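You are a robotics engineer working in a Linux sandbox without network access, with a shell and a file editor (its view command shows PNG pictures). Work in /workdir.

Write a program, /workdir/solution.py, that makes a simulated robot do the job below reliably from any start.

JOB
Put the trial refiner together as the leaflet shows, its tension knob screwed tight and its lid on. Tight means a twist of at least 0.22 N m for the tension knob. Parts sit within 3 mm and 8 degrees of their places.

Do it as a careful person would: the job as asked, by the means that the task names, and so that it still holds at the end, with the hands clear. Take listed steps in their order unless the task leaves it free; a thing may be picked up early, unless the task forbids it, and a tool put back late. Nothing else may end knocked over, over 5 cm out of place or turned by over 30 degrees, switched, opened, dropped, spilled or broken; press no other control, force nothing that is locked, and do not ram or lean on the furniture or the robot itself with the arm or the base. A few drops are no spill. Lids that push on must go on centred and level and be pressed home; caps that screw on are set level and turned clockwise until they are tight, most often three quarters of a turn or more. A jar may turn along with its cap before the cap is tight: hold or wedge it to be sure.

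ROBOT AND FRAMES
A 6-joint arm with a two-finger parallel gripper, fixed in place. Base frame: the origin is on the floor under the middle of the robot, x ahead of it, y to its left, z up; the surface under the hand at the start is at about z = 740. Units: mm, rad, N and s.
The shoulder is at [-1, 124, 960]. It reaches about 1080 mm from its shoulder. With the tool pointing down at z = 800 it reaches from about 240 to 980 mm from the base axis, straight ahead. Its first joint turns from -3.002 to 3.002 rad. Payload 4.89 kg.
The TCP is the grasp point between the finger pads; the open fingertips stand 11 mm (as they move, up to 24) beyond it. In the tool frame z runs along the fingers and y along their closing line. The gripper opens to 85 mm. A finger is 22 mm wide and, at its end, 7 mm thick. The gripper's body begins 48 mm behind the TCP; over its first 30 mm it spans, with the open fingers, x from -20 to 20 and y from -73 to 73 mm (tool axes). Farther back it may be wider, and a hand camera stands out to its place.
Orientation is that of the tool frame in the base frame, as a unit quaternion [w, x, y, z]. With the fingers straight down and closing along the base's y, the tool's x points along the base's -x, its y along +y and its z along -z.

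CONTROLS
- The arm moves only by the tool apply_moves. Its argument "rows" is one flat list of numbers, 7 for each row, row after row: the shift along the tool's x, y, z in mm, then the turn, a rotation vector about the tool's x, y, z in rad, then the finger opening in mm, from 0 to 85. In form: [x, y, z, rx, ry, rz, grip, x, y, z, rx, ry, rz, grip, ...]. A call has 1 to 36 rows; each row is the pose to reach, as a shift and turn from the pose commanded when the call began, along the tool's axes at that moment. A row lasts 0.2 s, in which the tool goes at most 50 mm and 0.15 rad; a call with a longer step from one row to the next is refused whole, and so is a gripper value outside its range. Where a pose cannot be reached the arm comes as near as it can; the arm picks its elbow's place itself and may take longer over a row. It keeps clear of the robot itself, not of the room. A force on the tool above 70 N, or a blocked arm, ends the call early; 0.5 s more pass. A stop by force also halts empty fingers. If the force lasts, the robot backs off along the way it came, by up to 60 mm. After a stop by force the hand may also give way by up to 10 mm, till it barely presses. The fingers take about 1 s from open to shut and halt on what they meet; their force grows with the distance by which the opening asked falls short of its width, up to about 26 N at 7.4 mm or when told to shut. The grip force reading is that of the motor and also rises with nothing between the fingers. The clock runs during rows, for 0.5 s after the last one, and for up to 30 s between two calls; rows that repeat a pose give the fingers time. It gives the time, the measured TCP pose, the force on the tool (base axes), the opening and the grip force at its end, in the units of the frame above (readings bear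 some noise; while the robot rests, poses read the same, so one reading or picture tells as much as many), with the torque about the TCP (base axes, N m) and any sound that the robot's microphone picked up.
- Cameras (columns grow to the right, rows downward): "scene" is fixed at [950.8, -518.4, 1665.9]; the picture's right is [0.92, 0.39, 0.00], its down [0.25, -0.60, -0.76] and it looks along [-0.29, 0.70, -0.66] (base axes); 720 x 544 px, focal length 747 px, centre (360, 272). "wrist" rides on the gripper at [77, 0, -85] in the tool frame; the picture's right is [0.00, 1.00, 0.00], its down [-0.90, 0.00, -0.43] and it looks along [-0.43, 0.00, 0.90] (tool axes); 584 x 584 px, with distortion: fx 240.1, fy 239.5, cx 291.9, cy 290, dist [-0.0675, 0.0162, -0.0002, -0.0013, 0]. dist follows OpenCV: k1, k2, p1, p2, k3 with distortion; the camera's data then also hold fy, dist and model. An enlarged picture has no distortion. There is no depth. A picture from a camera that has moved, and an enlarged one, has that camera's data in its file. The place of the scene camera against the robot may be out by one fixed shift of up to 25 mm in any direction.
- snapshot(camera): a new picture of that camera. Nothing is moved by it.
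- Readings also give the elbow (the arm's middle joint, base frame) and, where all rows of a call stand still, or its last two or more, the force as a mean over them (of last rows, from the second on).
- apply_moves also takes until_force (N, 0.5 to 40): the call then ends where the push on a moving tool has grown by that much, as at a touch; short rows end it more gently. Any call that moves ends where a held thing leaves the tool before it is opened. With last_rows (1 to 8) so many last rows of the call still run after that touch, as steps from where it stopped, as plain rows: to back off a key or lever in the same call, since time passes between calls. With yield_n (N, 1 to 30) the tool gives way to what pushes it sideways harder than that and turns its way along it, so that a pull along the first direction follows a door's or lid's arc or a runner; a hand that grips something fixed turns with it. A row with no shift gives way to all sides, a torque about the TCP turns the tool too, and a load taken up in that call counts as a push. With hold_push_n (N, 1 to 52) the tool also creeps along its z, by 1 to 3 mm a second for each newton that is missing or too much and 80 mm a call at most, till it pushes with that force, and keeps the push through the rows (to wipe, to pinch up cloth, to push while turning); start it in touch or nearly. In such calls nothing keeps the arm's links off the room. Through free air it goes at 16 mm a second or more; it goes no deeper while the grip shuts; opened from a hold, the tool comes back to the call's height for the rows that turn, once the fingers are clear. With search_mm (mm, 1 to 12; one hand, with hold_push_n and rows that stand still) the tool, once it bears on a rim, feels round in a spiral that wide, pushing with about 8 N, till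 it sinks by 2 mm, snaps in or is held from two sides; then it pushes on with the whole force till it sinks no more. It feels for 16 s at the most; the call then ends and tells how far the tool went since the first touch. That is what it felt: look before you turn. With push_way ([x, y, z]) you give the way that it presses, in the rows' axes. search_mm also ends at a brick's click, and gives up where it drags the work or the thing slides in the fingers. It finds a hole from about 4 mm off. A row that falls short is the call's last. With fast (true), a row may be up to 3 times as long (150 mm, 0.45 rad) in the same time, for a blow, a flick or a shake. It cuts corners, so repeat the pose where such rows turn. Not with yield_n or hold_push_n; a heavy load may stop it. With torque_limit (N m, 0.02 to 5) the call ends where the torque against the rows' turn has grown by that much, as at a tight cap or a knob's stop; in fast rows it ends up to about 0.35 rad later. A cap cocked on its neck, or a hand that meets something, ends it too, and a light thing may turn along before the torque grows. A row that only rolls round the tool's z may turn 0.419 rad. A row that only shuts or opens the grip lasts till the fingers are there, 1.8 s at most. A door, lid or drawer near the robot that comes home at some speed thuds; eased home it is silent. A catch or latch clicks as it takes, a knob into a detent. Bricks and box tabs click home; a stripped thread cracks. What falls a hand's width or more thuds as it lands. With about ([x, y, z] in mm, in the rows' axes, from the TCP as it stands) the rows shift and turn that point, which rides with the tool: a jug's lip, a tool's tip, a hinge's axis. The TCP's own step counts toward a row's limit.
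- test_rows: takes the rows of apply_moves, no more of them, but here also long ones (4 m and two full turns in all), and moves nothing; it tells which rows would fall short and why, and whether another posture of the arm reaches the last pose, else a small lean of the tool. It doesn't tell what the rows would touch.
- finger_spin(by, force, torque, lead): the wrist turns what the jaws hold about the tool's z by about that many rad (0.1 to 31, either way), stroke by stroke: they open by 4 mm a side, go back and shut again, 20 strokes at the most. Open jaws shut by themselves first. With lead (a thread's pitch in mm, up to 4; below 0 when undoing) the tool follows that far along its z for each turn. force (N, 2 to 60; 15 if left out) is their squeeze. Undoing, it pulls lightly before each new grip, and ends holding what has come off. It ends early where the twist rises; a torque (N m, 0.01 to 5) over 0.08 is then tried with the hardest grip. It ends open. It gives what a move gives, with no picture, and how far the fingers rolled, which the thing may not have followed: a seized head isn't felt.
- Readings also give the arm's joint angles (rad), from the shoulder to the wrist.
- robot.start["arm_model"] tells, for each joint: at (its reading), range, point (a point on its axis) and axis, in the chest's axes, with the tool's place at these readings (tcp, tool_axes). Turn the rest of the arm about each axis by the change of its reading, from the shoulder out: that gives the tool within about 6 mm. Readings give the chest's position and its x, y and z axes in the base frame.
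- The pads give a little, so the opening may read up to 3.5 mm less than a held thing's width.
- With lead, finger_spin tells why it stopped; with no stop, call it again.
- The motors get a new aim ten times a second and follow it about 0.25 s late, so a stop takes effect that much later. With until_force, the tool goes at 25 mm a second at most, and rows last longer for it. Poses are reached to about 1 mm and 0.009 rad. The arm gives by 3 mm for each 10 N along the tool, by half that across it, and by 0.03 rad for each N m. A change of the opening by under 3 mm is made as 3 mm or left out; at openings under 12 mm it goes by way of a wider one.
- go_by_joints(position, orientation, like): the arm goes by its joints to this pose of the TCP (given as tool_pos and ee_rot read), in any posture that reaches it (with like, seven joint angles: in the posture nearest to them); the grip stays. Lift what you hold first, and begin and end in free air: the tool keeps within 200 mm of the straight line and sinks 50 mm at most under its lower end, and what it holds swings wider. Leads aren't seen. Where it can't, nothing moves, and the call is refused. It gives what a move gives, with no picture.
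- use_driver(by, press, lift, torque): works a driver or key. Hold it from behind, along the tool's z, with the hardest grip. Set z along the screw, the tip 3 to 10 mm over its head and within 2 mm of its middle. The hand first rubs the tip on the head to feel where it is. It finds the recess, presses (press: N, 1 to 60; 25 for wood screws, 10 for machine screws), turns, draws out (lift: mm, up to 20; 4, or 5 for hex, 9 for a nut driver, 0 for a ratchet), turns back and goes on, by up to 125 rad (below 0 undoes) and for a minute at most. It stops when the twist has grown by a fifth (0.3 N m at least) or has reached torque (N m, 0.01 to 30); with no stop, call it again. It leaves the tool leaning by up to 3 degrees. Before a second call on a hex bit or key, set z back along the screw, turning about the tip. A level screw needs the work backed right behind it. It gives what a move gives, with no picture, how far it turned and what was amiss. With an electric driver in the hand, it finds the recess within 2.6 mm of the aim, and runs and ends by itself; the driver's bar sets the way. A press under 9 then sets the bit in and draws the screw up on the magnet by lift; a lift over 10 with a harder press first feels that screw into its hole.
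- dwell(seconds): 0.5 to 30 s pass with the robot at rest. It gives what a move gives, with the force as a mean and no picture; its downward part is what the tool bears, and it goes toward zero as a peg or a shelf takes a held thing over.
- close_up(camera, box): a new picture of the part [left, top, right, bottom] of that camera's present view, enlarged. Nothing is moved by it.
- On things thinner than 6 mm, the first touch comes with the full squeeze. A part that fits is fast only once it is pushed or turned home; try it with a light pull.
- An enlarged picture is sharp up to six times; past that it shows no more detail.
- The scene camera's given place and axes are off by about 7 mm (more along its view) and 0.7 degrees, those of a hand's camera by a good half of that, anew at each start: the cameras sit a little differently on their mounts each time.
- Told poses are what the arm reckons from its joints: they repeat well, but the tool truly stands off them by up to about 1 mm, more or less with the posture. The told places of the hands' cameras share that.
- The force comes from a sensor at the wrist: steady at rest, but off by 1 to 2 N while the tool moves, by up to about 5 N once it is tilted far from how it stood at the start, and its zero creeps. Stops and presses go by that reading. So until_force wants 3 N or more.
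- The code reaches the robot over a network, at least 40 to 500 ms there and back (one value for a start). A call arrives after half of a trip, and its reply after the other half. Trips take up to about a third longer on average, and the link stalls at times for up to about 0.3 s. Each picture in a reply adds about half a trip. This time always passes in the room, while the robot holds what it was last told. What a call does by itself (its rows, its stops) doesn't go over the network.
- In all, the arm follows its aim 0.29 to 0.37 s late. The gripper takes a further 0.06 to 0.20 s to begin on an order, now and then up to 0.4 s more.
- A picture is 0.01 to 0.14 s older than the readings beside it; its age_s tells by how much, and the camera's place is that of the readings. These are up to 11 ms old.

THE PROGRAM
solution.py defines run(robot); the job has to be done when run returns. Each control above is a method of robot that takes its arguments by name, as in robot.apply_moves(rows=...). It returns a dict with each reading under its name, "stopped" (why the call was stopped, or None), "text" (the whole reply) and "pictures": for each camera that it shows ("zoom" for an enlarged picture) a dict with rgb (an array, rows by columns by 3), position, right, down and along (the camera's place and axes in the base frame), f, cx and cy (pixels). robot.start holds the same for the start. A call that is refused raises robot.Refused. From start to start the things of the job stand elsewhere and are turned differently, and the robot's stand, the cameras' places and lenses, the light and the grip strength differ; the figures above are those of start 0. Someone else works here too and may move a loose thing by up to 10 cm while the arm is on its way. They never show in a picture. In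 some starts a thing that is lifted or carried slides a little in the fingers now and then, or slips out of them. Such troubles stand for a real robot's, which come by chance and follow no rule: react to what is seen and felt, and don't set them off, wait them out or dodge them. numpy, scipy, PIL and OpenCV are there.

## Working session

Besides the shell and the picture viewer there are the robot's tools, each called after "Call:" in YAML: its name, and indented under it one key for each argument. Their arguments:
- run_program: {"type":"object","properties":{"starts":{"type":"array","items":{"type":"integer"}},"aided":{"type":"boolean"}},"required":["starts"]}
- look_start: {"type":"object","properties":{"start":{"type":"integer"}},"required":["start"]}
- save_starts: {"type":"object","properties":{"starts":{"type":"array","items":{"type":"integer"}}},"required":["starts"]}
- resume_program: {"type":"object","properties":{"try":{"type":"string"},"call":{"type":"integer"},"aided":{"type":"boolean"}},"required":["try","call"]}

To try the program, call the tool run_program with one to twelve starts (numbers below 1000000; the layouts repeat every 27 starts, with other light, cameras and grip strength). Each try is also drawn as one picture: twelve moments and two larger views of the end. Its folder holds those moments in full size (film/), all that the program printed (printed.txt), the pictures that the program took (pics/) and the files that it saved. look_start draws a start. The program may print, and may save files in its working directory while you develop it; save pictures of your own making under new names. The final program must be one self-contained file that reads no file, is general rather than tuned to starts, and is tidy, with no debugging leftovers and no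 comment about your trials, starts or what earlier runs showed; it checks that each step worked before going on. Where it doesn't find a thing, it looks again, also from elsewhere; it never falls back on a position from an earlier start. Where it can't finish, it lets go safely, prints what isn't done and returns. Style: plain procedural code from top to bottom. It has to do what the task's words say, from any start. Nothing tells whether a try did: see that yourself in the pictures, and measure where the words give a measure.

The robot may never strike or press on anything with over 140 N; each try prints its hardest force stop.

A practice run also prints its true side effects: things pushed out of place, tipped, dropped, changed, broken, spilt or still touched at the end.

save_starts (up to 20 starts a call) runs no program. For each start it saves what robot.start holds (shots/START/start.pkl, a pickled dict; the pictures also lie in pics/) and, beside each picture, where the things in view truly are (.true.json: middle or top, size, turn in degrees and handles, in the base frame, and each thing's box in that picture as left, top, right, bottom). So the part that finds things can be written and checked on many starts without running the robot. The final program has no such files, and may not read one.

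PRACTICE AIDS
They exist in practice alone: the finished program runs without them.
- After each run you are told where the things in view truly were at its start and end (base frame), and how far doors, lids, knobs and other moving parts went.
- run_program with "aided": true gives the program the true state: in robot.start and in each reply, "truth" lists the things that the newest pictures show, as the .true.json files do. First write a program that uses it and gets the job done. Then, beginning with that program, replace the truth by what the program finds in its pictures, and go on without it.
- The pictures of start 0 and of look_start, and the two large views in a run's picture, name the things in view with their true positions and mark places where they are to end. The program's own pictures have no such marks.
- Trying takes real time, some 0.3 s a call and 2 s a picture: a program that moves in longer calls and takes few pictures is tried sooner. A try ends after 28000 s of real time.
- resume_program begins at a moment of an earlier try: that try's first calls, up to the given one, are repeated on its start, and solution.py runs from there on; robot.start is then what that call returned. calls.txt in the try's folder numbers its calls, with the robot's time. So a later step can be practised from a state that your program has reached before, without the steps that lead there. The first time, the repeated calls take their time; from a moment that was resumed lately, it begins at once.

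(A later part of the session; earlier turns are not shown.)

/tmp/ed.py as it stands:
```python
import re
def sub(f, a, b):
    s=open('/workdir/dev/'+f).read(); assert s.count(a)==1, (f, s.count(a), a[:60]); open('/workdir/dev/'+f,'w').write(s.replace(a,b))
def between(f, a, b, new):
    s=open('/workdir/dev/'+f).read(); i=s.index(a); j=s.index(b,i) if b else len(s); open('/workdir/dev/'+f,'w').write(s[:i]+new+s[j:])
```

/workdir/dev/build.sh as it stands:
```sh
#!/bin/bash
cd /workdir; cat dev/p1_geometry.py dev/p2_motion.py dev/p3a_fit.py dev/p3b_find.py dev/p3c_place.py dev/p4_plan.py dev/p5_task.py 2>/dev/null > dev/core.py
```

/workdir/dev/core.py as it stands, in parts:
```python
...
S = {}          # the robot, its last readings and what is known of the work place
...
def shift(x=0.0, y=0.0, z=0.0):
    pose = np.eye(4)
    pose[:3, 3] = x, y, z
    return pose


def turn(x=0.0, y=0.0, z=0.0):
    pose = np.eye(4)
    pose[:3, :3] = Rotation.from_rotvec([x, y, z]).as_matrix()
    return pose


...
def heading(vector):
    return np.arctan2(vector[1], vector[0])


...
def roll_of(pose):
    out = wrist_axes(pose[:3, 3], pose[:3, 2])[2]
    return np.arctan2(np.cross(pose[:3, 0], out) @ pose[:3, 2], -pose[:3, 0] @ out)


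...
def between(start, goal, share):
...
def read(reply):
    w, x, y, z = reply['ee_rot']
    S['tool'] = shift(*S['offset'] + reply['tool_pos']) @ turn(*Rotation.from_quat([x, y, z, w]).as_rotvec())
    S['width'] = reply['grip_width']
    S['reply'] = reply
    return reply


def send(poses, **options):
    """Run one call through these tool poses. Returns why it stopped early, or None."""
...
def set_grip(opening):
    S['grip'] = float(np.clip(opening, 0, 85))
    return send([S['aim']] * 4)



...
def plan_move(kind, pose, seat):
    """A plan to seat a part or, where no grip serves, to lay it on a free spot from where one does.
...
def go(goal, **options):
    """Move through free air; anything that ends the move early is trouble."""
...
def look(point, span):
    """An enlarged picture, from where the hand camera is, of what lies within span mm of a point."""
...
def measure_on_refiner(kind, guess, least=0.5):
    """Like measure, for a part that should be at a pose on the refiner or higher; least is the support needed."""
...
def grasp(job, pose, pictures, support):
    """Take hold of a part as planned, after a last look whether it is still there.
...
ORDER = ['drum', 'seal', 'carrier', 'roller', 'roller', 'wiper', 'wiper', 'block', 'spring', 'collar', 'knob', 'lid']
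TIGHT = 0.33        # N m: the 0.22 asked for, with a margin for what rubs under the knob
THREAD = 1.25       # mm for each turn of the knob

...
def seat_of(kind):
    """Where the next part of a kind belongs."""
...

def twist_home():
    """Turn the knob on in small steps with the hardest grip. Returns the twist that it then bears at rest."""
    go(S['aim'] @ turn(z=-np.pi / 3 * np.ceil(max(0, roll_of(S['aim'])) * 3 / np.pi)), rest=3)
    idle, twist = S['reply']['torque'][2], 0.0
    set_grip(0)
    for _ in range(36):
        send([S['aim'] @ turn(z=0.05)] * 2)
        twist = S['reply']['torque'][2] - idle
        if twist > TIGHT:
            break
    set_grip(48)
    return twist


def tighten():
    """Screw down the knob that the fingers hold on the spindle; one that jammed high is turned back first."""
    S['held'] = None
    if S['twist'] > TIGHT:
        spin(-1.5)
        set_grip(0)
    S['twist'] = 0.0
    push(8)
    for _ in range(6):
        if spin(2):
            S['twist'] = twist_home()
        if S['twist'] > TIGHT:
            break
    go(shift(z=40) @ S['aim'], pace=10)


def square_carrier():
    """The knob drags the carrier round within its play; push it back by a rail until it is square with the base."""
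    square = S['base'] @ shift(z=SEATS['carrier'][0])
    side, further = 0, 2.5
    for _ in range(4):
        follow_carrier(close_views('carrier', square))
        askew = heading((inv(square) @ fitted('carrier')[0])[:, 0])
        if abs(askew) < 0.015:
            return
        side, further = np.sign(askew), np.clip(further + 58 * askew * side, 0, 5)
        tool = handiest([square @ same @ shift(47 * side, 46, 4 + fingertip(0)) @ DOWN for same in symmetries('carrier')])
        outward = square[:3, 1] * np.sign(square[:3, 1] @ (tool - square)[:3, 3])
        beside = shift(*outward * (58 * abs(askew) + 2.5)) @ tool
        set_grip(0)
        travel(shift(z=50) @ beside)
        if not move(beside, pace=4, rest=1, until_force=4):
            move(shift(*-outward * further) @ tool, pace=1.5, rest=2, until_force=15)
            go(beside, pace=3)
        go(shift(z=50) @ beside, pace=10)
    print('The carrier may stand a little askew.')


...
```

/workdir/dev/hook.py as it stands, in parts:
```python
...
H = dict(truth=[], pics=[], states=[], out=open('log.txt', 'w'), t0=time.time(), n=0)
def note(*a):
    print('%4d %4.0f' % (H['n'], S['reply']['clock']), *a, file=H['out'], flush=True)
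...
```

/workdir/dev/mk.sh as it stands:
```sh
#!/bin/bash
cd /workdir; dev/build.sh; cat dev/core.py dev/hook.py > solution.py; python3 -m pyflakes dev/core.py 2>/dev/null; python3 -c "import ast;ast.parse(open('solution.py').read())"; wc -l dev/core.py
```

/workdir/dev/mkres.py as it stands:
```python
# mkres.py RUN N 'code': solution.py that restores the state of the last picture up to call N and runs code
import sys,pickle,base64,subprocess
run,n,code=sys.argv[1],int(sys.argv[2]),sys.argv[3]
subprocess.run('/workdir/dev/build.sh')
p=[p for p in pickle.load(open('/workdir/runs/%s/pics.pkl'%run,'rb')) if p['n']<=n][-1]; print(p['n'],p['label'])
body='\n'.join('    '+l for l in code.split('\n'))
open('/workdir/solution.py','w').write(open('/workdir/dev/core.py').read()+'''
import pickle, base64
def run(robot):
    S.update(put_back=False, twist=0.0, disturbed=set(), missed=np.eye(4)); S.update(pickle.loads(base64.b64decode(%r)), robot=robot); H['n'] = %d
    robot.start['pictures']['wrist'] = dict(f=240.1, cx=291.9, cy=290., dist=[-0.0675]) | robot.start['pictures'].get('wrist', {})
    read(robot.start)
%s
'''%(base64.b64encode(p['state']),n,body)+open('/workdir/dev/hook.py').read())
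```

Call:
resume_program:
  try: "037_start207"
  call: 436
  aided: true

```text
start 207: the program ran to its end; ended at 1335 s after 75 calls; force stops 0; side effects: none; picture: runs/041_start207/film.png
truly, at the start (base frame, mm): trial refiner base middle [675.0, 91.0, 829.0], turned -93.0 degrees; refiner drum middle [567.0, 315.0, 778.0], turned -83.0 degrees; spindle seal middle [534.0, 572.0, 743.0], turned 134.0 degrees; stone carrier middle [528.0, -160.0, 749.0], turned -134.0 degrees; granite roller middle [864.0, -151.0, 770.0], turned 113.0 degrees; drum wiper middle [644.0, -327.0, 746.0], turned -163.0 degrees; granite roller middle [846.0, 32.0, 770.0], turned 133.0 degrees; drum wiper middle [720.0, -406.0, 746.0], turned 41.0 degrees; pressure block middle [511.0, -394.0, 747.0], turned -43.0 degrees; tension spring middle [665.0, 459.0, 753.0], turned 4.0 degrees; spring collar middle [648.0, -405.0, 744.0], turned 64.0 degrees; drum lid middle [855.0, 338.0, 754.0], turned -92.0 degrees; tension knob middle [890.0, 479.0, 755.0], turned 16.0 degrees; draining board middle [760.0, -190.0, 752.0], turned -90.0 degrees
truly, at the end (base frame, mm): trial refiner base middle [675.0, 91.0, 829.0], turned -93.0 degrees; refiner drum middle [675.0, 91.0, 848.0], turned -115.0 degrees; spindle seal middle [675.0, 91.0, 835.0], turned 81.0 degrees; stone carrier middle [675.0, 91.0, 847.0], turned 88.0 degrees; granite roller middle [677.0, 136.0, 850.0], turned 86.0 degrees; drum wiper middle [616.0, 94.0, 848.0], turned 87.0 degrees; granite roller middle [673.0, 47.0, 850.0], turned 86.0 degrees; drum wiper middle [732.0, 89.0, 848.0], turned -91.0 degrees; pressure block middle [675.0, 91.0, 863.0], turned 87.0 degrees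; tension spring middle [675.0, 91.0, 882.0], turned -26.0 degrees; spring collar middle [675.0, 91.0, 899.0], turned 113.0 degrees; drum lid middle [855.0, 338.0, 754.0], turned -92.0 degrees; tension knob middle [675.0, 91.0, 918.0], turned -50.0 degrees; draining board middle [760.0, -190.0, 752.0], turned -90.0 degrees; leaflet middle [1044.0, 4.0, 873.0], turned -91.0 degrees
```

```bash
cd /workdir; cut -c1-170 runs/041_start207/log.txt
```

```text
 440 1199   seen knob 0.84 [ 0.  -0.1  0.5] [ 0.5  1.3 25.2] | seat err [ 0.4  0.1 -0. ] dyaw -28 tilt 0/0
 440 1199 er base -93 er drum -115 carrier 87  collar 113 on knob -35
 440 1199   plan seats=1 cost 0.2 lean 1
 445 1212   picked 32.5
 449 1217 roll 111.9 twist 0.250 er base -93 er drum -115 carrier 86  collar 112 on knob -37
 451 1219 roll 109.6 twist 0.250 er base -93 er drum -115 carrier 85  collar 111 on knob -39
 453 1220 roll 107.4 twist 0.200 er base -93 er drum -115 carrier 85  collar 110 on knob -42
 455 1222 roll 105.3 twist 0.220 er base -93 er drum -115 carrier 84  collar 109 on knob -44
 457 1223 roll 102.9 twist 0.390 er base -93 er drum -115 carrier 83  collar 108 on knob -46
 459 1225 roll 100.8 twist 0.440 er base -93 er drum -115 carrier 83  collar 108 on knob -48
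 461 1226 roll 98.4 twist 0.490 er base -93 er drum -115 carrier 82  collar 107 on knob -50
 463 1228 roll 96.3 twist 0.420 er base -93 er drum -115 carrier 81  collar 106 on knob -52
 465 1230 roll 94.1 twist 0.410 er base -93 er drum -115 carrier 81  collar 106 on knob -54
 467 1231 roll 91.7 twist 0.590 er base -93 er drum -115 carrier 80  collar 105 on knob -57
 470 1235 released er base -93 er drum -115 carrier 80  collar 105 on knob -57
 475 1245   follow -6.9 err [ 0.6  0.6 -0. ] dyaw 0 tilt 0/0
 479 1255    stop apply_moves stopped in row 8: guard [623.2, 46.5, 874.9] [-1.1, -0.5, 0.2] 0.0
 487 1274   follow -4.2 err [ 0.6  0.4 -0. ] dyaw 0 tilt 0/0
 491 1285    stop apply_moves stopped in row 9: guard [626.3, 45.0, 874.6] [-3.7, -0.9, -0.2] 0.0
 499 1305   follow -1.6 err [ 0.6  0.5 -0. ] dyaw -0 tilt 0/0
 511 1335   follow 0.3 err [ 0.7  0.6 -0. ] dyaw -0 tilt 0/0
 511 1335 end; real 1831 s, cpu 12 s
```

```bash
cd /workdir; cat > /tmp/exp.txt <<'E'
def yaws():
    return ['%s %d' % (t['name'][-4:], t['yaw']) for t in H['truth'] if t['name'][-4:] in ('knob', 'rier', 'base')]
seat = S['fitted'].pop()[1]
found = measure_on_refiner('knob', seat); note(*yaws())
S['loose'].append(('knob', found[0]))
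job = plan_move('knob', found[0], seat_of('knob'))
grasp(job, *found); S['held'] = None
set_grip(48); idle = S['reply']['torque'][2]; set_grip(0)
for step in [-0.06] * 20 + [0.06] * 34:
    send([S['aim'] @ turn(z=step)] * 3); tw = S['reply']['torque'][2] - idle
    look(seat[:3, 3], 90); note('%.1f tw %.2f' % (np.degrees(heading(S['tool'][:, 1])), tw), *yaws(), S['reply']['ft_force'])
    if tw > 0.85: break
set_grip(48); go(shift(z=40) @ S['aim'], pace=10); look(seat[:3, 3], 90); note('released', *yaws())
E
python3 dev/mkres.py 037_start207 436 "$(cat /tmp/exp.txt)"
```

```text
436 square_carrier
```

Call:
resume_program:
  try: "037_start207"
  call: 436
  aided: true

```text
start 207: the program ran to its end; ended at 1314 s after 122 calls; force stops 0; side effects: none; picture: runs/042_start207/film.png
truly, at the start (base frame, mm): trial refiner base middle [675.0, 91.0, 829.0], turned -93.0 degrees; refiner drum middle [567.0, 315.0, 778.0], turned -83.0 degrees; spindle seal middle [534.0, 572.0, 743.0], turned 134.0 degrees; stone carrier middle [528.0, -160.0, 749.0], turned -134.0 degrees; granite roller middle [864.0, -151.0, 770.0], turned 113.0 degrees; drum wiper middle [644.0, -327.0, 746.0], turned -163.0 degrees; granite roller middle [846.0, 32.0, 770.0], turned 133.0 degrees; drum wiper middle [720.0, -406.0, 746.0], turned 41.0 degrees; pressure block middle [511.0, -394.0, 747.0], turned -43.0 degrees; tension spring middle [665.0, 459.0, 753.0], turned 4.0 degrees; spring collar middle [648.0, -405.0, 744.0], turned 64.0 degrees; drum lid middle [855.0, 338.0, 754.0], turned -92.0 degrees; tension knob middle [890.0, 479.0, 755.0], turned 16.0 degrees; draining board middle [760.0, -190.0, 752.0], turned -90.0 degrees
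truly, at the end (base frame, mm): trial refiner base middle [675.0, 91.0, 829.0], turned -93.0 degrees; refiner drum middle [675.0, 91.0, 848.0], turned -115.0 degrees; spindle seal middle [674.0, 91.0, 835.0], turned 76.0 degrees; stone carrier middle [675.0, 91.0, 847.0], turned 80.0 degrees; granite roller middle [682.0, 136.0, 850.0], turned 81.0 degrees; drum wiper middle [617.0, 102.0, 848.0], turned 79.0 degrees; granite roller middle [667.0, 47.0, 850.0], turned 81.0 degrees; drum wiper middle [731.0, 80.0, 848.0], turned -100.0 degrees; pressure block middle [675.0, 91.0, 863.0], turned 80.0 degrees; tension spring middle [674.0, 91.0, 882.0], turned -34.0 degrees; spring collar middle [675.0, 90.0, 899.0], turned 105.0 degrees; drum lid middle [855.0, 338.0, 754.0], turned -92.0 degrees; tension knob middle [675.0, 91.0, 918.0], turned -70.0 degrees; draining board middle [760.0, -190.0, 752.0], turned -90.0 degrees; leaflet middle [1044.0, 4.0, 873.0], turned -91.0 degrees
```

```bash
cd /workdir; cut -c6-120 runs/042_start207/log.txt | sed 's/base -93//'
```

```text
1199   seen knob 0.88 [ 0.  -0.   0.5] [ 1.5  0.9 25.2] | seat err [ 0.4  0.1 -0. ] dyaw -28 tilt 0/0
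1199  rier 87 knob -35
1199   plan seats=1 cost 0.1 lean 2
1212   picked 32.5
1218 117.0 tw -0.17  rier 88 knob -33 [-1.9, 0.4, 1.4]
1219 120.4 tw -0.08  rier 88 knob -30 [-0.9, -0.2, 0.7]
1221 124.0 tw -0.07  rier 89 knob -26 [-2.9, 1.0, 2.7]
1222 127.5 tw -0.06  rier 89 knob -23 [-0.4, 0.1, 0.7]
1224 130.7 tw -0.06  rier 89 knob -19 [-1.7, 1.1, 0.7]
1226 134.3 tw -0.11  rier 90 knob -16 [-2.4, 0.4, 2.1]
1228 137.4 tw -0.10  rier 90 knob -13 [-2.0, 0.0, 0.3]
1229 140.9 tw -0.08  rier 90 knob -9 [-2.1, 0.1, 0.4]
1231 144.5 tw -0.07  rier 91 knob -6 [-1.5, 0.7, 0.2]
1233 147.8 tw -0.07  rier 91 knob -2 [-1.9, 0.1, 0.4]
1234 151.3 tw -0.08  rier 91 knob 1 [-2.1, -0.2, 1.0]
1236 154.8 tw -0.07  rier 91 knob 5 [-1.7, 0.3, 0.3]
1238 158.1 tw -0.06  rier 91 knob 8 [-2.3, -0.2, 0.3]
1240 161.9 tw -0.06  rier 92 knob 12 [-2.4, 0.1, 0.1]
1241 165.0 tw -0.05  rier 92 knob 15 [-2.7, -0.3, 0.3]
1243 168.5 tw -0.05  rier 92 knob 18 [-2.1, -0.6, 0.5]
1245 172.0 tw -0.07  rier 92 knob 22 [-2.2, -0.5, 0.8]
1246 175.4 tw -0.05  rier 92 knob 25 [-2.0, 0.6, 0.5]
1248 178.9 tw -0.06  rier 92 knob 29 [-2.6, -0.2, 0.3]
1250 -177.7 tw -0.05  rier 92 knob 32 [-2.6, -0.7, 0.2]
1251 179.3 tw 0.04  rier 92 knob 29 [-2.2, 0.4, 0.5]
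1253 175.7 tw 0.05  rier 92 knob 26 [-0.4, 0.0, 0.6]
1255 172.4 tw 0.04  rier 92 knob 22 [-1.0, -0.3, 0.8]
1256 168.8 tw 0.04  rier 91 knob 19 [-0.5, -0.3, 0.4]
1258 165.5 tw 0.04  rier 91 knob 15 [-0.7, -0.6, 0.4]
1260 162.0 tw 0.08  rier 91 knob 12 [-1.0, -0.5, 0.3]
1262 158.8 tw 0.09  rier 91 knob 9 [-0.7, -0.2, 0.5]
1263 155.3 tw 0.09  rier 91 knob 5 [-0.4, -0.6, 0.7]
1265 151.7 tw 0.10  rier 91 knob 2 [-1.3, 0.1, 0.3]
1267 148.4 tw 0.09  rier 90 knob -2 [-0.8, -0.3, 0.7]
1268 144.8 tw 0.11  rier 90 knob -5 [-0.8, -0.5, 0.9]
1270 141.5 tw 0.14  rier 90 knob -9 [-0.8, 0.0, 0.1]
1272 138.0 tw 0.10  rier 90 knob -12 [-0.8, -0.2, 0.6]
1273 134.5 tw 0.11  rier 89 knob -16 [-0.3, -1.0, 0.1]
1275 131.1 tw 0.14  rier 89 knob -19 [-1.4, -0.1, 0.7]
1277 127.8 tw 0.18  rier 88 knob -22 [-0.9, -0.8, 0.4]
1278 124.4 tw 0.17  rier 88 knob -26 [0.0, -1.0, 0.6]
1280 120.8 tw 0.16  rier 87 knob -29 [-2.0, 0.0, 2.6]
1282 117.5 tw 0.23  rier 87 knob -32 [-0.8, 0.2, 0.2]
1284 113.9 tw 0.23  rier 86 knob -36 [-1.0, 0.0, 0.5]
1285 110.7 tw 0.25  rier 86 knob -39 [-0.9, -1.7, 0.2]
1287 107.4 tw 0.25  rier 85 knob -42 [-1.2, -1.4, 0.9]
1289 104.0 tw 0.42  rier 84 knob -45 [0.2, 0.2, -0.5]
1290 100.5 tw 0.21  rier 83 knob -49 [-1.3, -1.0, 0.5]
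1292 97.3 tw 0.43  rier 82 knob -52 [-0.1, 0.8, 0.4]
1294 93.9 tw 0.35  rier 82 knob -55 [-1.5, -2.4, 1.0]
1296 90.6 tw 0.50  rier 81 knob -58 [0.0, -0.2, -0.6]
1297 87.1 tw 0.65  rier 80 knob -61 [1.2, 0.6, -0.2]
1299 83.8 tw 0.44  rier 80 knob -64 [-2.9, -1.6, 0.8]
1301 80.6 tw 0.50  rier 80 knob -67 [-3.4, -1.1, 1.6]
1303 76.9 tw 0.58  rier 79 knob -68 [-2.4, -1.8, 1.4]
1304 73.6 tw 0.67  rier 79 knob -69 [-1.2, 0.3, -0.2]
1307 69.8 tw 0.40  rier 79 knob -70 [-4.1, -1.7, -0.2]
1308 66.4 tw 0.48  rier 80 knob -70 [-3.9, -2.1, 0.6]
1313 released  rier 80 knob -70
1313 end; real 532 s, cpu 4 s
```

```bash
cd /workdir; python3 - <<'E'
exec(open('/tmp/ed.py').read())
sub('p5_task.py',"""TIGHT = 0.33        # N m: the 0.22 asked for, with a margin for what rubs under the knob
""","""TIGHT = 0.31        # N m: the 0.22 asked for, with a margin for what rubs under the knob
FIRM = 0.42         # N m: the twist aimed at, since squaring the carrier eases the knob a little
""")
between('p5_task.py',"def twist_home():","def tighten():",'''def twist_home():
    """Turn the knob on in small steps with the hardest grip. Returns the most twist that it bore, as a mean of four steps."""
    go(S['aim'] @ turn(z=-np.pi / 3 * np.ceil(max(0, roll_of(S['aim'])) * 3 / np.pi)), rest=3)
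    idle, twists, borne = S['reply']['torque'][2], [], 0.0
    set_grip(0)
    while borne < FIRM and len(twists) < 36:
        send([S['aim'] @ turn(z=0.05)] * 2)
        twists.append(S['reply']['torque'][2] - idle)
        borne = max(borne, sum(twists[-4:]) / 4)
    set_grip(48)
    return borne


''')
sub('p5_task.py',"""    side, further = 0, 2.5
    for _ in range(4):""","""    side, further = 0, 2.5
    for _ in range(8):""")
E
cat > dev/hook_twist.py <<'E'

_send = send
def send(poses, **k):
    r = _send(poses, **k)
    if H.get('tw') is not None: H['tw'].append(S['reply']['torque'][2])
    return r
_twist_home = twist_home
def twist_home():
    H['tw'] = []; r = _twist_home(); note('  readings', *['%.2f' % t for t in H['tw']]); H['tw'] = None
    return r
_fit_part = fit_part
def fit_part(kind):
    _fit_part(kind)
    if kind != 'lid': return
    yaws = lambda: ['%s %d' % (t['name'][-4:], t['yaw']) for t in H['truth'] if t['name'][-4:] in ('knob', 'rier', 'base')]
    note('FINAL', [(t['name'].split()[-1], t['centre'], t['yaw']) for t in H['truth']])
    S['fitted'].pop(); seat = S['fitted'].pop()[1]
    found = measure_on_refiner('knob', seat, 0.3); note('CHECK from', *yaws())
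    S['loose'].append(('knob', found[0]))
    grasp(plan_move('knob', found[0], seat_of('knob')), *found); S['held'] = None
    set_grip(48); idle = S['reply']['torque'][2]; set_grip(0)
    for k in range(5):
        send([S['aim'] @ turn(z=0.03)] * 2); tw = S['reply']['torque'][2] - idle
        look(seat[:3, 3], 90); note('CHECK twist %.2f' % tw, *yaws())
    set_grip(48); go(shift(z=40) @ S['aim'], pace=10)
E
dev/mk.sh; cat dev/hook_twist.py >> solution.py; cp dev/core.py dev/core_v9.py
```

```text
1425 dev/core.py
```

Call:
run_program:
  starts: [230,233,235,236,238,240,241,245]
  aided: true

```text
start 230: the program ran to its end; ended at 1225 s after 440 calls; force stops 0; side effects: none; picture: runs/043_start230/film.png
truly, at the start (base frame, mm): trial refiner base middle [449.0, 484.0, 829.0], turned 38.0 degrees; refiner drum middle [199.0, 598.0, 778.0], turned -39.0 degrees; spindle seal middle [32.0, 753.0, 743.0], turned 144.0 degrees; stone carrier middle [545.0, 258.0, 749.0], turned -51.0 degrees; granite roller middle [596.0, 119.0, 770.0], turned -143.0 degrees; drum wiper middle [900.0, 245.0, 746.0], turned -132.0 degrees; granite roller middle [751.0, 234.0, 766.0], turned -135.0 degrees; drum wiper middle [722.0, 56.0, 746.0], turned 72.0 degrees; pressure block middle [698.0, 185.0, 747.0], turned -59.0 degrees; tension spring middle [248.0, 823.0, 753.0], turned -173.0 degrees; spring collar middle [757.0, 111.0, 744.0], turned 137.0 degrees; drum lid middle [376.0, 745.0, 754.0], turned -40.0 degrees; tension knob middle [273.0, 892.0, 755.0], turned -177.0 degrees
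truly, at the end (base frame, mm): trial refiner base middle [449.0, 484.0, 829.0], turned 38.0 degrees; refiner drum middle [449.0, 484.0, 848.0], turned -60.0 degrees; spindle seal middle [449.0, 484.0, 835.0], turned 50.0 degrees; stone carrier middle [449.0, 484.0, 847.0], turned 33.0 degrees; granite roller middle [487.0, 509.0, 850.0], turned -145.0 degrees; drum wiper middle [417.0, 532.0, 848.0], turned 32.0 degrees; granite roller middle [412.0, 459.0, 850.0], turned 35.0 degrees; drum wiper middle [482.0, 434.0, 848.0], turned 33.0 degrees; pressure block middle [449.0, 484.0, 863.0], turned 34.0 degrees; tension spring middle [448.0, 484.0, 882.0], turned 147.0 degrees; spring collar middle [448.0, 484.0, 899.0], turned 170.0 degrees; drum lid middle [449.0, 484.0, 894.0], turned -62.0 degrees; tension knob middle [449.0, 484.0, 918.0], turned 135.0 degrees; leaflet middle [735.0, 711.0, 873.0], turned -47.0 degrees; draining board middle [743.0, 380.0, 752.0], turned -40.0 degrees
The seal: it has slipped out of the fingers.
The refiner is put together; its knob bore a twist of 0.42 N m.

start 233: the program ran to its end; ended at 1182 s after 437 calls; force stops 0; side effects: none; picture: runs/043_start233/film.png
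truly, at the start (base frame, mm): trial refiner base middle [518.0, -601.0, 829.0], turned -139.0 degrees; refiner drum middle [562.0, -331.0, 778.0], turned -134.0 degrees; spindle seal middle [840.0, -322.0, 743.0], turned -79.0 degrees; stone carrier middle [271.0, -633.0, 749.0], turned 44.0 degrees; granite roller middle [198.0, -782.0, 770.0], turned -74.0 degrees; drum wiper middle [440.0, -824.0, 746.0], turned -50.0 degrees; granite roller middle [381.0, -491.0, 770.0], turned -176.0 degrees; drum wiper middle [347.0, -891.0, 752.0], turned 135.0 degrees; pressure block middle [155.0, -900.0, 747.0], turned -152.0 degrees; tension spring middle [625.0, -170.0, 753.0], turned -14.0 degrees; spring collar middle [81.0, -657.0, 744.0], turned -142.0 degrees; drum lid middle [746.0, -467.0, 754.0], turned -129.0 degrees; tension knob middle [654.0, -237.0, 755.0], turned -43.0 degrees
truly, at the end (base frame, mm): trial refiner base middle [518.0, -601.0, 829.0], turned -139.0 degrees; refiner drum middle [518.0, -600.0, 848.0], turned -139.0 degrees; spindle seal middle [519.0, -601.0, 835.0], turned -117.0 degrees; stone carrier middle [519.0, -600.0, 847.0], turned 36.0 degrees; granite roller middle [555.0, -573.0, 850.0], turned -143.0 degrees; drum wiper middle [554.0, -649.0, 848.0], turned -144.0 degrees; granite roller middle [482.0, -627.0, 850.0], turned 38.0 degrees; drum wiper middle [485.0, -554.0, 848.0], turned -143.0 degrees; pressure block middle [519.0, -600.0, 863.0], turned -145.0 degrees; tension spring middle [519.0, -601.0, 882.0], turned -47.0 degrees; spring collar middle [518.0, -601.0, 899.0], turned -107.0 degrees; drum lid middle [519.0, -601.0, 894.0], turned -146.0 degrees; tension knob middle [518.0, -601.0, 918.0], turned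 -109.0 degrees; leaflet middle [665.0, -864.0, 873.0], turned -141.0 degrees; draining board middle [332.0, -813.0, 752.0], turned -135.0 degrees
The refiner is put together; its knob bore a twist of 0.48 N m.

start 235: the program ran to its end; ended at 1400 s after 535 calls; force stops 0; side effects: none; picture: runs/043_start235/film.png
truly, at the start (base frame, mm): trial refiner base middle [488.0, 539.0, 829.0], turned -53.0 degrees; refiner drum middle [206.0, 621.0, 778.0], turned -48.0 degrees; stone carrier middle [572.0, 334.0, 749.0], turned -47.0 degrees; granite roller middle [665.0, 597.0, 770.0], turned -30.0 degrees; drum wiper middle [843.0, 289.0, 749.0], turned 161.0 degrees; granite roller middle [634.0, 151.0, 770.0], turned -177.0 degrees; drum wiper middle [871.0, 406.0, 746.0], turned -9.0 degrees; pressure block middle [711.0, 292.0, 747.0], turned 173.0 degrees; tension spring middle [336.0, 490.0, 753.0], turned 9.0 degrees; spring collar middle [763.0, 245.0, 744.0], turned -33.0 degrees; drum lid middle [389.0, 822.0, 754.0], turned -52.0 degrees; tension knob middle [171.0, 887.0, 755.0], turned 48.0 degrees
truly, at the end (base frame, mm): trial refiner base middle [488.0, 539.0, 829.0], turned -53.0 degrees; refiner drum middle [488.0, 540.0, 848.0], turned -73.0 degrees; spindle seal middle [488.0, 540.0, 835.0], turned 61.0 degrees; stone carrier middle [488.0, 539.0, 847.0], turned 123.0 degrees; granite roller middle [513.0, 501.0, 850.0], turned -55.0 degrees; drum wiper middle [537.0, 571.0, 848.0], turned 123.0 degrees; granite roller middle [464.0, 576.0, 850.0], turned -55.0 degrees; drum wiper middle [437.0, 506.0, 848.0], turned 123.0 degrees; pressure block middle [488.0, 539.0, 863.0], turned -57.0 degrees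; tension spring middle [488.0, 540.0, 882.0], turned -3.0 degrees; spring collar middle [488.0, 539.0, 899.0], turned -16.0 degrees; drum lid middle [488.0, 540.0, 894.0], turned -72.0 degrees; tension knob middle [488.0, 539.0, 918.0], turned -15.0 degrees; draining board middle [742.0, 403.0, 752.0], turned -45.0 degrees; leaflet middle [705.0, 831.0, 873.0], turned -46.0 degrees
The seal: it has slipped out of the fingers.
The carrier: the fingers met something on the way to it.
The carrier: it has slipped out of the fingers.
The roller: it has slipped out of the fingers.
The lid: it has slipped out of the fingers.
The refiner is put together; its knob bore a twist of 0.45 N m.

start 236: the program ran to its end; ended at 1145 s after 418 calls; force stops 0; side effects: none; picture: runs/043_start236/film.png
truly, at the start (base frame, mm): trial refiner base middle [531.0, -456.0, 829.0], turned 134.0 degrees; refiner drum middle [666.0, -281.0, 778.0], turned -129.0 degrees; spindle seal middle [943.0, -374.0, 743.0], turned -157.0 degrees; stone carrier middle [308.0, -596.0, 749.0], turned -57.0 degrees; granite roller middle [208.0, -810.0, 770.0], turned 122.0 degrees; drum wiper middle [142.0, -692.0, 746.0], turned 159.0 degrees; granite roller middle [488.0, -884.0, 770.0], turned -166.0 degrees; drum wiper middle [323.0, -779.0, 753.0], turned 55.0 degrees; pressure block middle [238.0, -713.0, 747.0], turned 135.0 degrees; tension spring middle [903.0, -187.0, 753.0], turned 22.0 degrees; spring collar middle [277.0, -877.0, 744.0], turned 96.0 degrees; drum lid middle [825.0, -491.0, 754.0], turned -136.0 degrees; tension knob middle [757.0, -142.0, 755.0], turned -10.0 degrees
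truly, at the end (base frame, mm): trial refiner base middle [531.0, -456.0, 829.0], turned 134.0 degrees; refiner drum middle [531.0, -456.0, 848.0], turned -144.0 degrees; spindle seal middle [531.0, -457.0, 835.0], turned 176.0 degrees; stone carrier middle [531.0, -456.0, 847.0], turned -51.0 degrees; granite roller middle [560.0, -491.0, 850.0], turned 131.0 degrees; drum wiper middle [485.0, -494.0, 848.0], turned 129.0 degrees; granite roller middle [503.0, -422.0, 850.0], turned 132.0 degrees; drum wiper middle [578.0, -419.0, 848.0], turned -51.0 degrees; pressure block middle [532.0, -457.0, 863.0], turned 129.0 degrees; tension spring middle [532.0, -457.0, 882.0], turned -32.0 degrees; spring collar middle [531.0, -456.0, 899.0], turned 120.0 degrees; drum lid middle [531.0, -457.0, 894.0], turned -151.0 degrees; tension knob middle [531.0, -456.0, 918.0], turned -130.0 degrees; draining board middle [432.0, -719.0, 752.0], turned -132.0 degrees
The refiner is put together; its knob bore a twist of 0.42 N m.

start 238: the program ran to its end; ended at 1235 s after 438 calls; force stops 0; side effects: none; picture: runs/043_start238/film.png
truly, at the start (base frame, mm): trial refiner base middle [591.0, 441.0, 829.0], turned -51.0 degrees; refiner drum middle [347.0, 556.0, 778.0], turned -137.0 degrees; spindle seal middle [245.0, 755.0, 743.0], turned 135.0 degrees; stone carrier middle [800.0, 3.0, 749.0], turned -136.0 degrees; granite roller middle [707.0, 276.0, 770.0], turned 93.0 degrees; drum wiper middle [735.0, 529.0, 746.0], turned 128.0 degrees; granite roller middle [1002.0, 363.0, 770.0], turned 62.0 degrees; drum wiper middle [632.0, 124.0, 746.0], turned -148.0 degrees; pressure block middle [728.0, 114.0, 747.0], turned 24.0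 degrees; tension spring middle [236.0, 678.0, 753.0], turned -114.0 degrees; spring collar middle [607.0, 214.0, 744.0], turned -54.0 degrees; drum lid middle [520.0, 682.0, 754.0], turned -45.0 degrees; tension knob middle [378.0, 759.0, 755.0], turned -143.0 degrees
truly, at the end (base frame, mm): trial refiner base middle [591.0, 441.0, 829.0], turned -51.0 degrees; refiner drum middle [591.0, 442.0, 848.0], turned -159.0 degrees; spindle seal middle [591.0, 442.0, 835.0], turned 93.0 degrees; stone carrier middle [591.0, 441.0, 847.0], turned 125.0 degrees; granite roller middle [617.0, 404.0, 850.0], turned -54.0 degrees; drum wiper middle [638.0, 475.0, 848.0], turned -55.0 degrees; granite roller middle [565.0, 478.0, 850.0], turned -53.0 degrees; drum wiper middle [543.0, 408.0, 848.0], turned -55.0 degrees; pressure block middle [590.0, 441.0, 862.0], turned -59.0 degrees; tension spring middle [589.0, 441.0, 882.0], turned -158.0 degrees; spring collar middle [590.0, 441.0, 899.0], turned -53.0 degrees; drum lid middle [590.0, 441.0, 894.0], turned -67.0 degrees; tension knob middle [591.0, 441.0, 918.0], turned 132.0 degrees; leaflet middle [886.0, 624.0, 873.0], turned -45.0 degrees; draining board middle [849.0, 297.0, 752.0], turned -45.0 degrees
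The refiner is put together; its knob bore a twist of 0.45 N m.

start 240: the program ran to its end; ended at 1220 s after 460 calls; force stops 0; side effects: none; picture: runs/043_start240/film.png
truly, at the start (base frame, mm): trial refiner base middle [376.0, 441.0, 829.0], turned 135.0 degrees; refiner drum middle [202.0, 614.0, 778.0], turned -47.0 degrees; spindle seal middle [34.0, 743.0, 743.0], turned -123.0 degrees; stone carrier middle [545.0, 311.0, 749.0], turned -125.0 degrees; granite roller middle [454.0, 636.0, 770.0], turned 87.0 degrees; drum wiper middle [641.0, 206.0, 746.0], turned -90.0 degrees; granite roller middle [867.0, 328.0, 770.0], turned 123.0 degrees; drum wiper middle [681.0, 121.0, 746.0], turned -97.0 degrees; pressure block middle [695.0, 529.0, 747.0], turned -51.0 degrees; tension spring middle [123.0, 863.0, 753.0], turned 140.0 degrees; spring collar middle [630.0, 73.0, 744.0], turned 22.0 degrees; drum lid middle [321.0, 835.0, 754.0], turned 138.0 degrees; tension knob middle [-10.0, 779.0, 755.0], turned 18.0 degrees
truly, at the end (base frame, mm): trial refiner base middle [376.0, 441.0, 829.0], turned 135.0 degrees; refiner drum middle [376.0, 441.0, 848.0], turned -78.0 degrees; spindle seal middle [377.0, 441.0, 835.0], turned -155.0 degrees; stone carrier middle [376.0, 442.0, 847.0], turned 131.0 degrees; granite roller middle [405.0, 408.0, 850.0], turned -47.0 degrees; drum wiper middle [332.0, 403.0, 848.0], turned -49.0 degrees; granite roller middle [346.0, 476.0, 850.0], turned -48.0 degrees; drum wiper middle [422.0, 481.0, 848.0], turned -48.0 degrees; pressure block middle [376.0, 442.0, 862.0], turned -53.0 degrees; tension spring middle [376.0, 441.0, 882.0], turned 104.0 degrees; spring collar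 middle [376.0, 441.0, 899.0], turned 59.0 degrees; drum lid middle [375.0, 442.0, 894.0], turned 118.0 degrees; tension knob middle [376.0, 441.0, 918.0], turned -111.0 degrees; draining board middle [672.0, 403.0, 752.0], turned -45.0 degrees
The refiner is put together; its knob bore a twist of 0.44 N m.

start 241: the program ran to its end; ended at 1208 s after 487 calls; force stops 0; side effects: none; picture: runs/043_start241/film.png
truly, at the start (base frame, mm): trial refiner base middle [509.0, 549.0, 829.0], turned -53.0 degrees; refiner drum middle [293.0, 668.0, 778.0], turned -45.0 degrees; spindle seal middle [148.0, 783.0, 743.0], turned -162.0 degrees; stone carrier middle [613.0, 288.0, 749.0], turned -138.0 degrees; granite roller middle [653.0, 442.0, 770.0], turned -10.0 degrees; drum wiper middle [675.0, 639.0, 746.0], turned -112.0 degrees; granite roller middle [801.0, 224.0, 778.0], turned 83.0 degrees; drum wiper middle [735.0, 144.0, 746.0], turned -170.0 degrees; pressure block middle [884.0, 474.0, 747.0], turned -4.0 degrees; tension spring middle [314.0, 517.0, 753.0], turned -32.0 degrees; spring collar middle [800.0, 230.0, 744.0], turned -9.0 degrees; drum lid middle [392.0, 916.0, 754.0], turned 44.0 degrees; tension knob middle [469.0, 772.0, 755.0], turned 37.0 degrees; draining board middle [778.0, 438.0, 752.0], turned -45.0 degrees
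truly, at the end (base frame, mm): trial refiner base middle [509.0, 549.0, 829.0], turned -53.0 degrees; refiner drum middle [508.0, 549.0, 848.0], turned -53.0 degrees; spindle seal middle [509.0, 549.0, 835.0], turned 151.0 degrees; stone carrier middle [509.0, 549.0, 847.0], turned -57.0 degrees; granite roller middle [533.0, 512.0, 850.0], turned -55.0 degrees; drum wiper middle [460.0, 517.0, 848.0], turned -57.0 degrees; granite roller middle [484.0, 586.0, 850.0], turned 125.0 degrees; drum wiper middle [558.0, 580.0, 848.0], turned -57.0 degrees; pressure block middle [509.0, 549.0, 863.0], turned 123.0 degrees; tension spring middle [509.0, 549.0, 882.0], turned -45.0 degrees; spring collar middle [509.0, 549.0, 899.0], turned 18.0 degrees; drum lid middle [510.0, 549.0, 894.0], turned 21.0 degrees; tension knob middle [509.0, 549.0, 918.0], turned -22.0 degrees; draining board middle [778.0, 438.0, 752.0], turned -45.0 degrees; leaflet middle [805.0, 753.0, 873.0], turned -46.0 degrees
The seal: it is not in the fingers, which read 24.0 mm.
The wiper: it has slipped out of the fingers.
The collar: it has slipped out of the fingers.
The lid: it is not where it was measured.
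The refiner is put together; its knob bore a twist of 0.45 N m.

start 245: the program ran to its end; ended at 1335 s after 516 calls; force stops 0; side effects: none; picture: runs/043_start245/film.png
truly, at the start (base frame, mm): trial refiner base middle [552.0, -422.0, 829.0], turned -127.0 degrees; refiner drum middle [646.0, -179.0, 778.0], turned -134.0 degrees; stone carrier middle [313.0, -518.0, 749.0], turned -129.0 degrees; granite roller middle [562.0, -654.0, 770.0], turned -69.0 degrees; drum wiper middle [158.0, -629.0, 746.0], turned -61.0 degrees; granite roller middle [460.0, -767.0, 770.0], turned -63.0 degrees; drum wiper middle [514.0, -845.0, 746.0], turned -94.0 degrees; pressure block middle [242.0, -841.0, 747.0], turned 17.0 degrees; tension spring middle [829.0, -69.0, 753.0], turned 79.0 degrees; spring collar middle [67.0, -629.0, 744.0], turned -64.0 degrees; drum lid middle [816.0, -346.0, 754.0], turned -135.0 degrees; tension knob middle [882.0, -222.0, 755.0], turned -104.0 degrees
truly, at the end (base frame, mm): trial refiner base middle [552.0, -422.0, 829.0], turned -127.0 degrees; refiner drum middle [552.0, -423.0, 848.0], turned -156.0 degrees; spindle seal middle [552.0, -423.0, 835.0], turned 38.0 degrees; stone carrier middle [552.0, -423.0, 847.0], turned -131.0 degrees; granite roller middle [582.0, -388.0, 850.0], turned -129.0 degrees; drum wiper middle [508.0, -385.0, 848.0], turned -131.0 degrees; granite roller middle [522.0, -458.0, 850.0], turned 50.0 degrees; drum wiper middle [597.0, -461.0, 848.0], turned 50.0 degrees; pressure block middle [552.0, -423.0, 862.0], turned 46.0 degrees; tension spring middle [552.0, -423.0, 882.0], turned 35.0 degrees; spring collar middle [552.0, -423.0, 899.0], turned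 -18.0 degrees; drum lid middle [552.0, -422.0, 894.0], turned -157.0 degrees; tension knob middle [552.0, -422.0, 918.0], turned 174.0 degrees; draining board middle [403.0, -672.0, 752.0], turned -135.0 degrees; leaflet middle [767.0, -712.0, 873.0], turned -135.0 degrees
The roller: it has slipped out of the fingers.
The wiper: it has slipped out of the fingers.
The wiper: it has slipped out of the fingers.
The wiper: it has slipped out of the fingers.
The refiner is put together; its knob bore a twist of 0.43 N m.
```

```bash
cd /workdir; python3 - <<'E'
import glob,re,ast,numpy as np
for f in sorted(glob.glob('runs/043*/log.txt')):
    L=open(f).read().split('\n'); print('==',f[5:17])
    for l in L:
        if 'readings' in l: print('  rd',' '.join(l.split()[3:]))
    print('  square',' '.join(re.sub(r'.*follow (\S+).*knob (\S+).*',r'\1/\2',l) for l in L if 'follow' in l and 'knob' in l))
    print('  check',' '.join(re.sub(r'.*CHECK (?:twist )?(\S+).*rier (\S+) knob (\S+).*',r'\1(\2,\3)',l) for l in L if 'CHECK' in l))
    T=[ast.literal_eval(l[l.index('[('):]) for l in L if 'FINAL' in l][0]
    b=[t for t in T if t[0]=='base'][0]; a=np.radians(b[2]); R=np.array([[np.cos(a),np.sin(a)],[-np.sin(a),np.cos(a)]])
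    print('  final',' '.join('%s(%.0f,%.0f,%d%s)'%(k[:4],*(R@(np.array(c[:2])-b[1][:2])),c[2],' %+d'%((y-b[2]+90)%180-90) if k in('carrier','roller','wiper','block') else '') for k,c,y in T if k not in('base','board','leaflet')))
E
```

```text
== 043_start230
  rd 0.00 -0.02 0.28 0.34 0.24 0.44 0.45 0.48 0.31 -0.02
  square -6.0/137 -2.8/139 -0.2/142
  check from(38,142) 0.23(37,141) 0.34(36,140) 0.36(35,138) 0.34(34,137) 0.42(33,135)
  final drum(0,0,848) seal(0,0,835) carr(0,0,847 +0) roll(46,-0,850 -2) wipe(-0,58,848 -1) roll(-44,0,850 -2) wipe(-0,-61,848 +0) bloc(0,0,863 +0) spri(-1,-0,882) coll(-1,1,899) lid(0,0,894) knob(0,0,918)
== 043_start233
  rd 0.01 0.02 0.26 0.26 0.41 0.41 0.31 0.27 0.51 0.46 0.44 0.56 0.01
  square -5.3/-105 -3.3/-103 -0.1/-100
  check from(40,-100) 0.31(39,-102) 0.49(38,-103) 0.53(37,-105) 0.38(37,-107) 0.56(36,-108)
  final drum(-1,-1,848) seal(-1,1,835) carr(-1,-0,847 -1) roll(-48,0,850 -2) wipe(0,60,848 +0) roll(44,-1,850 -2) wipe(-2,-58,848 +0) bloc(-1,-0,863 -2) spri(-1,1,882) coll(0,0,899) lid(-1,1,894) knob(0,0,918)
== 043_start235
  rd -0.02 0.00 0.22 0.21 0.26 0.30 0.33 0.40 0.38 0.45 0.47 -0.03
  square -5.1/-13 -2.2/-10 0.0/-8
  check from(127,-8) 0.27(126,-9) 0.30(125,-11) 0.29(125,-12) 0.38(124,-14) 0.41(124,-15)
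  final drum(-1,1,848) seal(-1,1,835) carr(0,0,847 +0) roll(45,-0,850 -2) wipe(0,59,848 +0) roll(-45,0,850 -2) wipe(-0,-60,848 +0) bloc(0,0,863 -1) spri(-1,1,882) coll(0,0,899) lid(-1,1,894) knob(0,0,918)
== 043_start236
  rd 0.01 -0.01 0.24 0.32 0.23 0.32 0.40 0.19 0.29 0.48 0.52 0.43 0.00
  square -4.8/-127 -0.8/-124
  check from(-47,-124) 0.42(-47,-124) 0.24(-48,-125) 0.28(-49,-127) 0.37(-50,-128) 0.48(-50,-130)
  final drum(0,0,848) seal(-1,1,835) carr(-1,-1,847 -1) roll(-45,1,850 -2) wipe(0,59,848 -1) roll(45,0,850 -2) wipe(-2,-59,848 -1) bloc(-1,-0,863 -1) spri(-1,-0,882) coll(0,0,899) lid(-1,1,894) knob(0,0,918)
== 043_start238
  rd 0.01 0.04 0.19 0.15 0.30 0.15 0.26 0.32 0.30 0.28 0.43 0.51 0.47 0.44 0.02
  square -5.7/136 -3.3/138 -1.3/140 -0.3/140
  check from(129,140) 0.38(128,139) 0.35(127,137) 0.45(126,136) 0.46(126,134) 0.23(125,132)
  final drum(-1,1,848) seal(-1,1,835) carr(0,0,847 +0) roll(45,1,850 -2) wipe(-0,58,848 +0) roll(-45,0,850 -2) wipe(-1,-58,848 +0) bloc(-1,-1,862 -4) spri(-1,-1,882) coll(-1,-1,899) lid(-1,-1,894) knob(0,0,918)
== 043_start240
  rd 0.00 -0.17 0.32 0.17 0.03 0.19 0.27 0.19 0.16 0.22 0.38 0.30 0.29 0.37 0.64 0.47 0.00
  square -7.2/-111 -3.7/-107 -3.5/-107 -3.1/-107 -1.0/-105 -0.2/-105
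  check from(134,-104) 0.38(134,-105) 0.21(133,-106) 0.20(132,-108) 0.55(132,-109) 0.17(131,-111)
  final drum(0,0,848) seal(-1,-1,835) carr(1,-1,847 -1) roll(-44,-0,850 -1) wipe(1,57,848 -1) roll(46,-2,850 -1) wipe(-1,-60,848 +0) bloc(1,-1,862 -4) spri(0,0,882) coll(0,0,899) lid(1,0,894) knob(0,0,918)
== 043_start241
  rd 0.00 0.02 0.23 0.24 0.24 0.28 0.35 0.37 0.33 0.42 0.49 0.35 0.54 0.00
  square -4.8/-19 -1.4/-15 0.6/-14
  check from(-53,-14) 0.37(-53,-15) 0.36(-54,-17) 0.31(-55,-18) 0.43(-56,-20) 0.54(-57,-22)
  final drum(-1,-1,848) seal(0,0,835) carr(0,0,847 +0) roll(44,0,850 -1) wipe(0,-58,848 +0) roll(-46,-1,850 -1) wipe(-0,58,848 +0) bloc(0,0,863 +0) spri(0,0,882) coll(0,0,899) lid(1,1,894) knob(0,0,918)
== 043_start245
  rd -0.03 -0.01 0.14 0.12 0.16 0.30 0.17 0.36 0.32 0.31 0.30 0.34 0.38 0.42 0.46 -0.02
  square -7.2/175 -3.5/179 -2.0/-180 0.0/-178
  check from(-127,-178) 0.29(-128,-179) 0.39(-128,179) 0.40(-129,178) 0.44(-130,176) 0.40(-131,175)
  final drum(1,1,848) seal(1,1,835) carr(1,1,847 +0) roll(-45,-0,850 -1) wipe(1,-57,848 +0) roll(46,-0,850 +0) wipe(0,59,848 +0) bloc(1,1,862 -3) spri(0,1,882) coll(0,0,899) lid(0,0,894) knob(0,0,918)
```

```bash
cd /workdir; dev/build.sh; cp dev/core.py solution.py; wc -l solution.py; diff solution.py dev/core_v9.py && echo same; python3 -c "import ast;ast.parse(open('solution.py').read())"; grep -n "truth\|open(\|pickle\|import " solution.py
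```

```text
1425 solution.py
same
6:from functools import lru_cache
7:from itertools import islice
9:import cv2
10:import numpy as np
11:from numpy.linalg import inv, norm
12:from scipy.spatial.transform import Rotation
```

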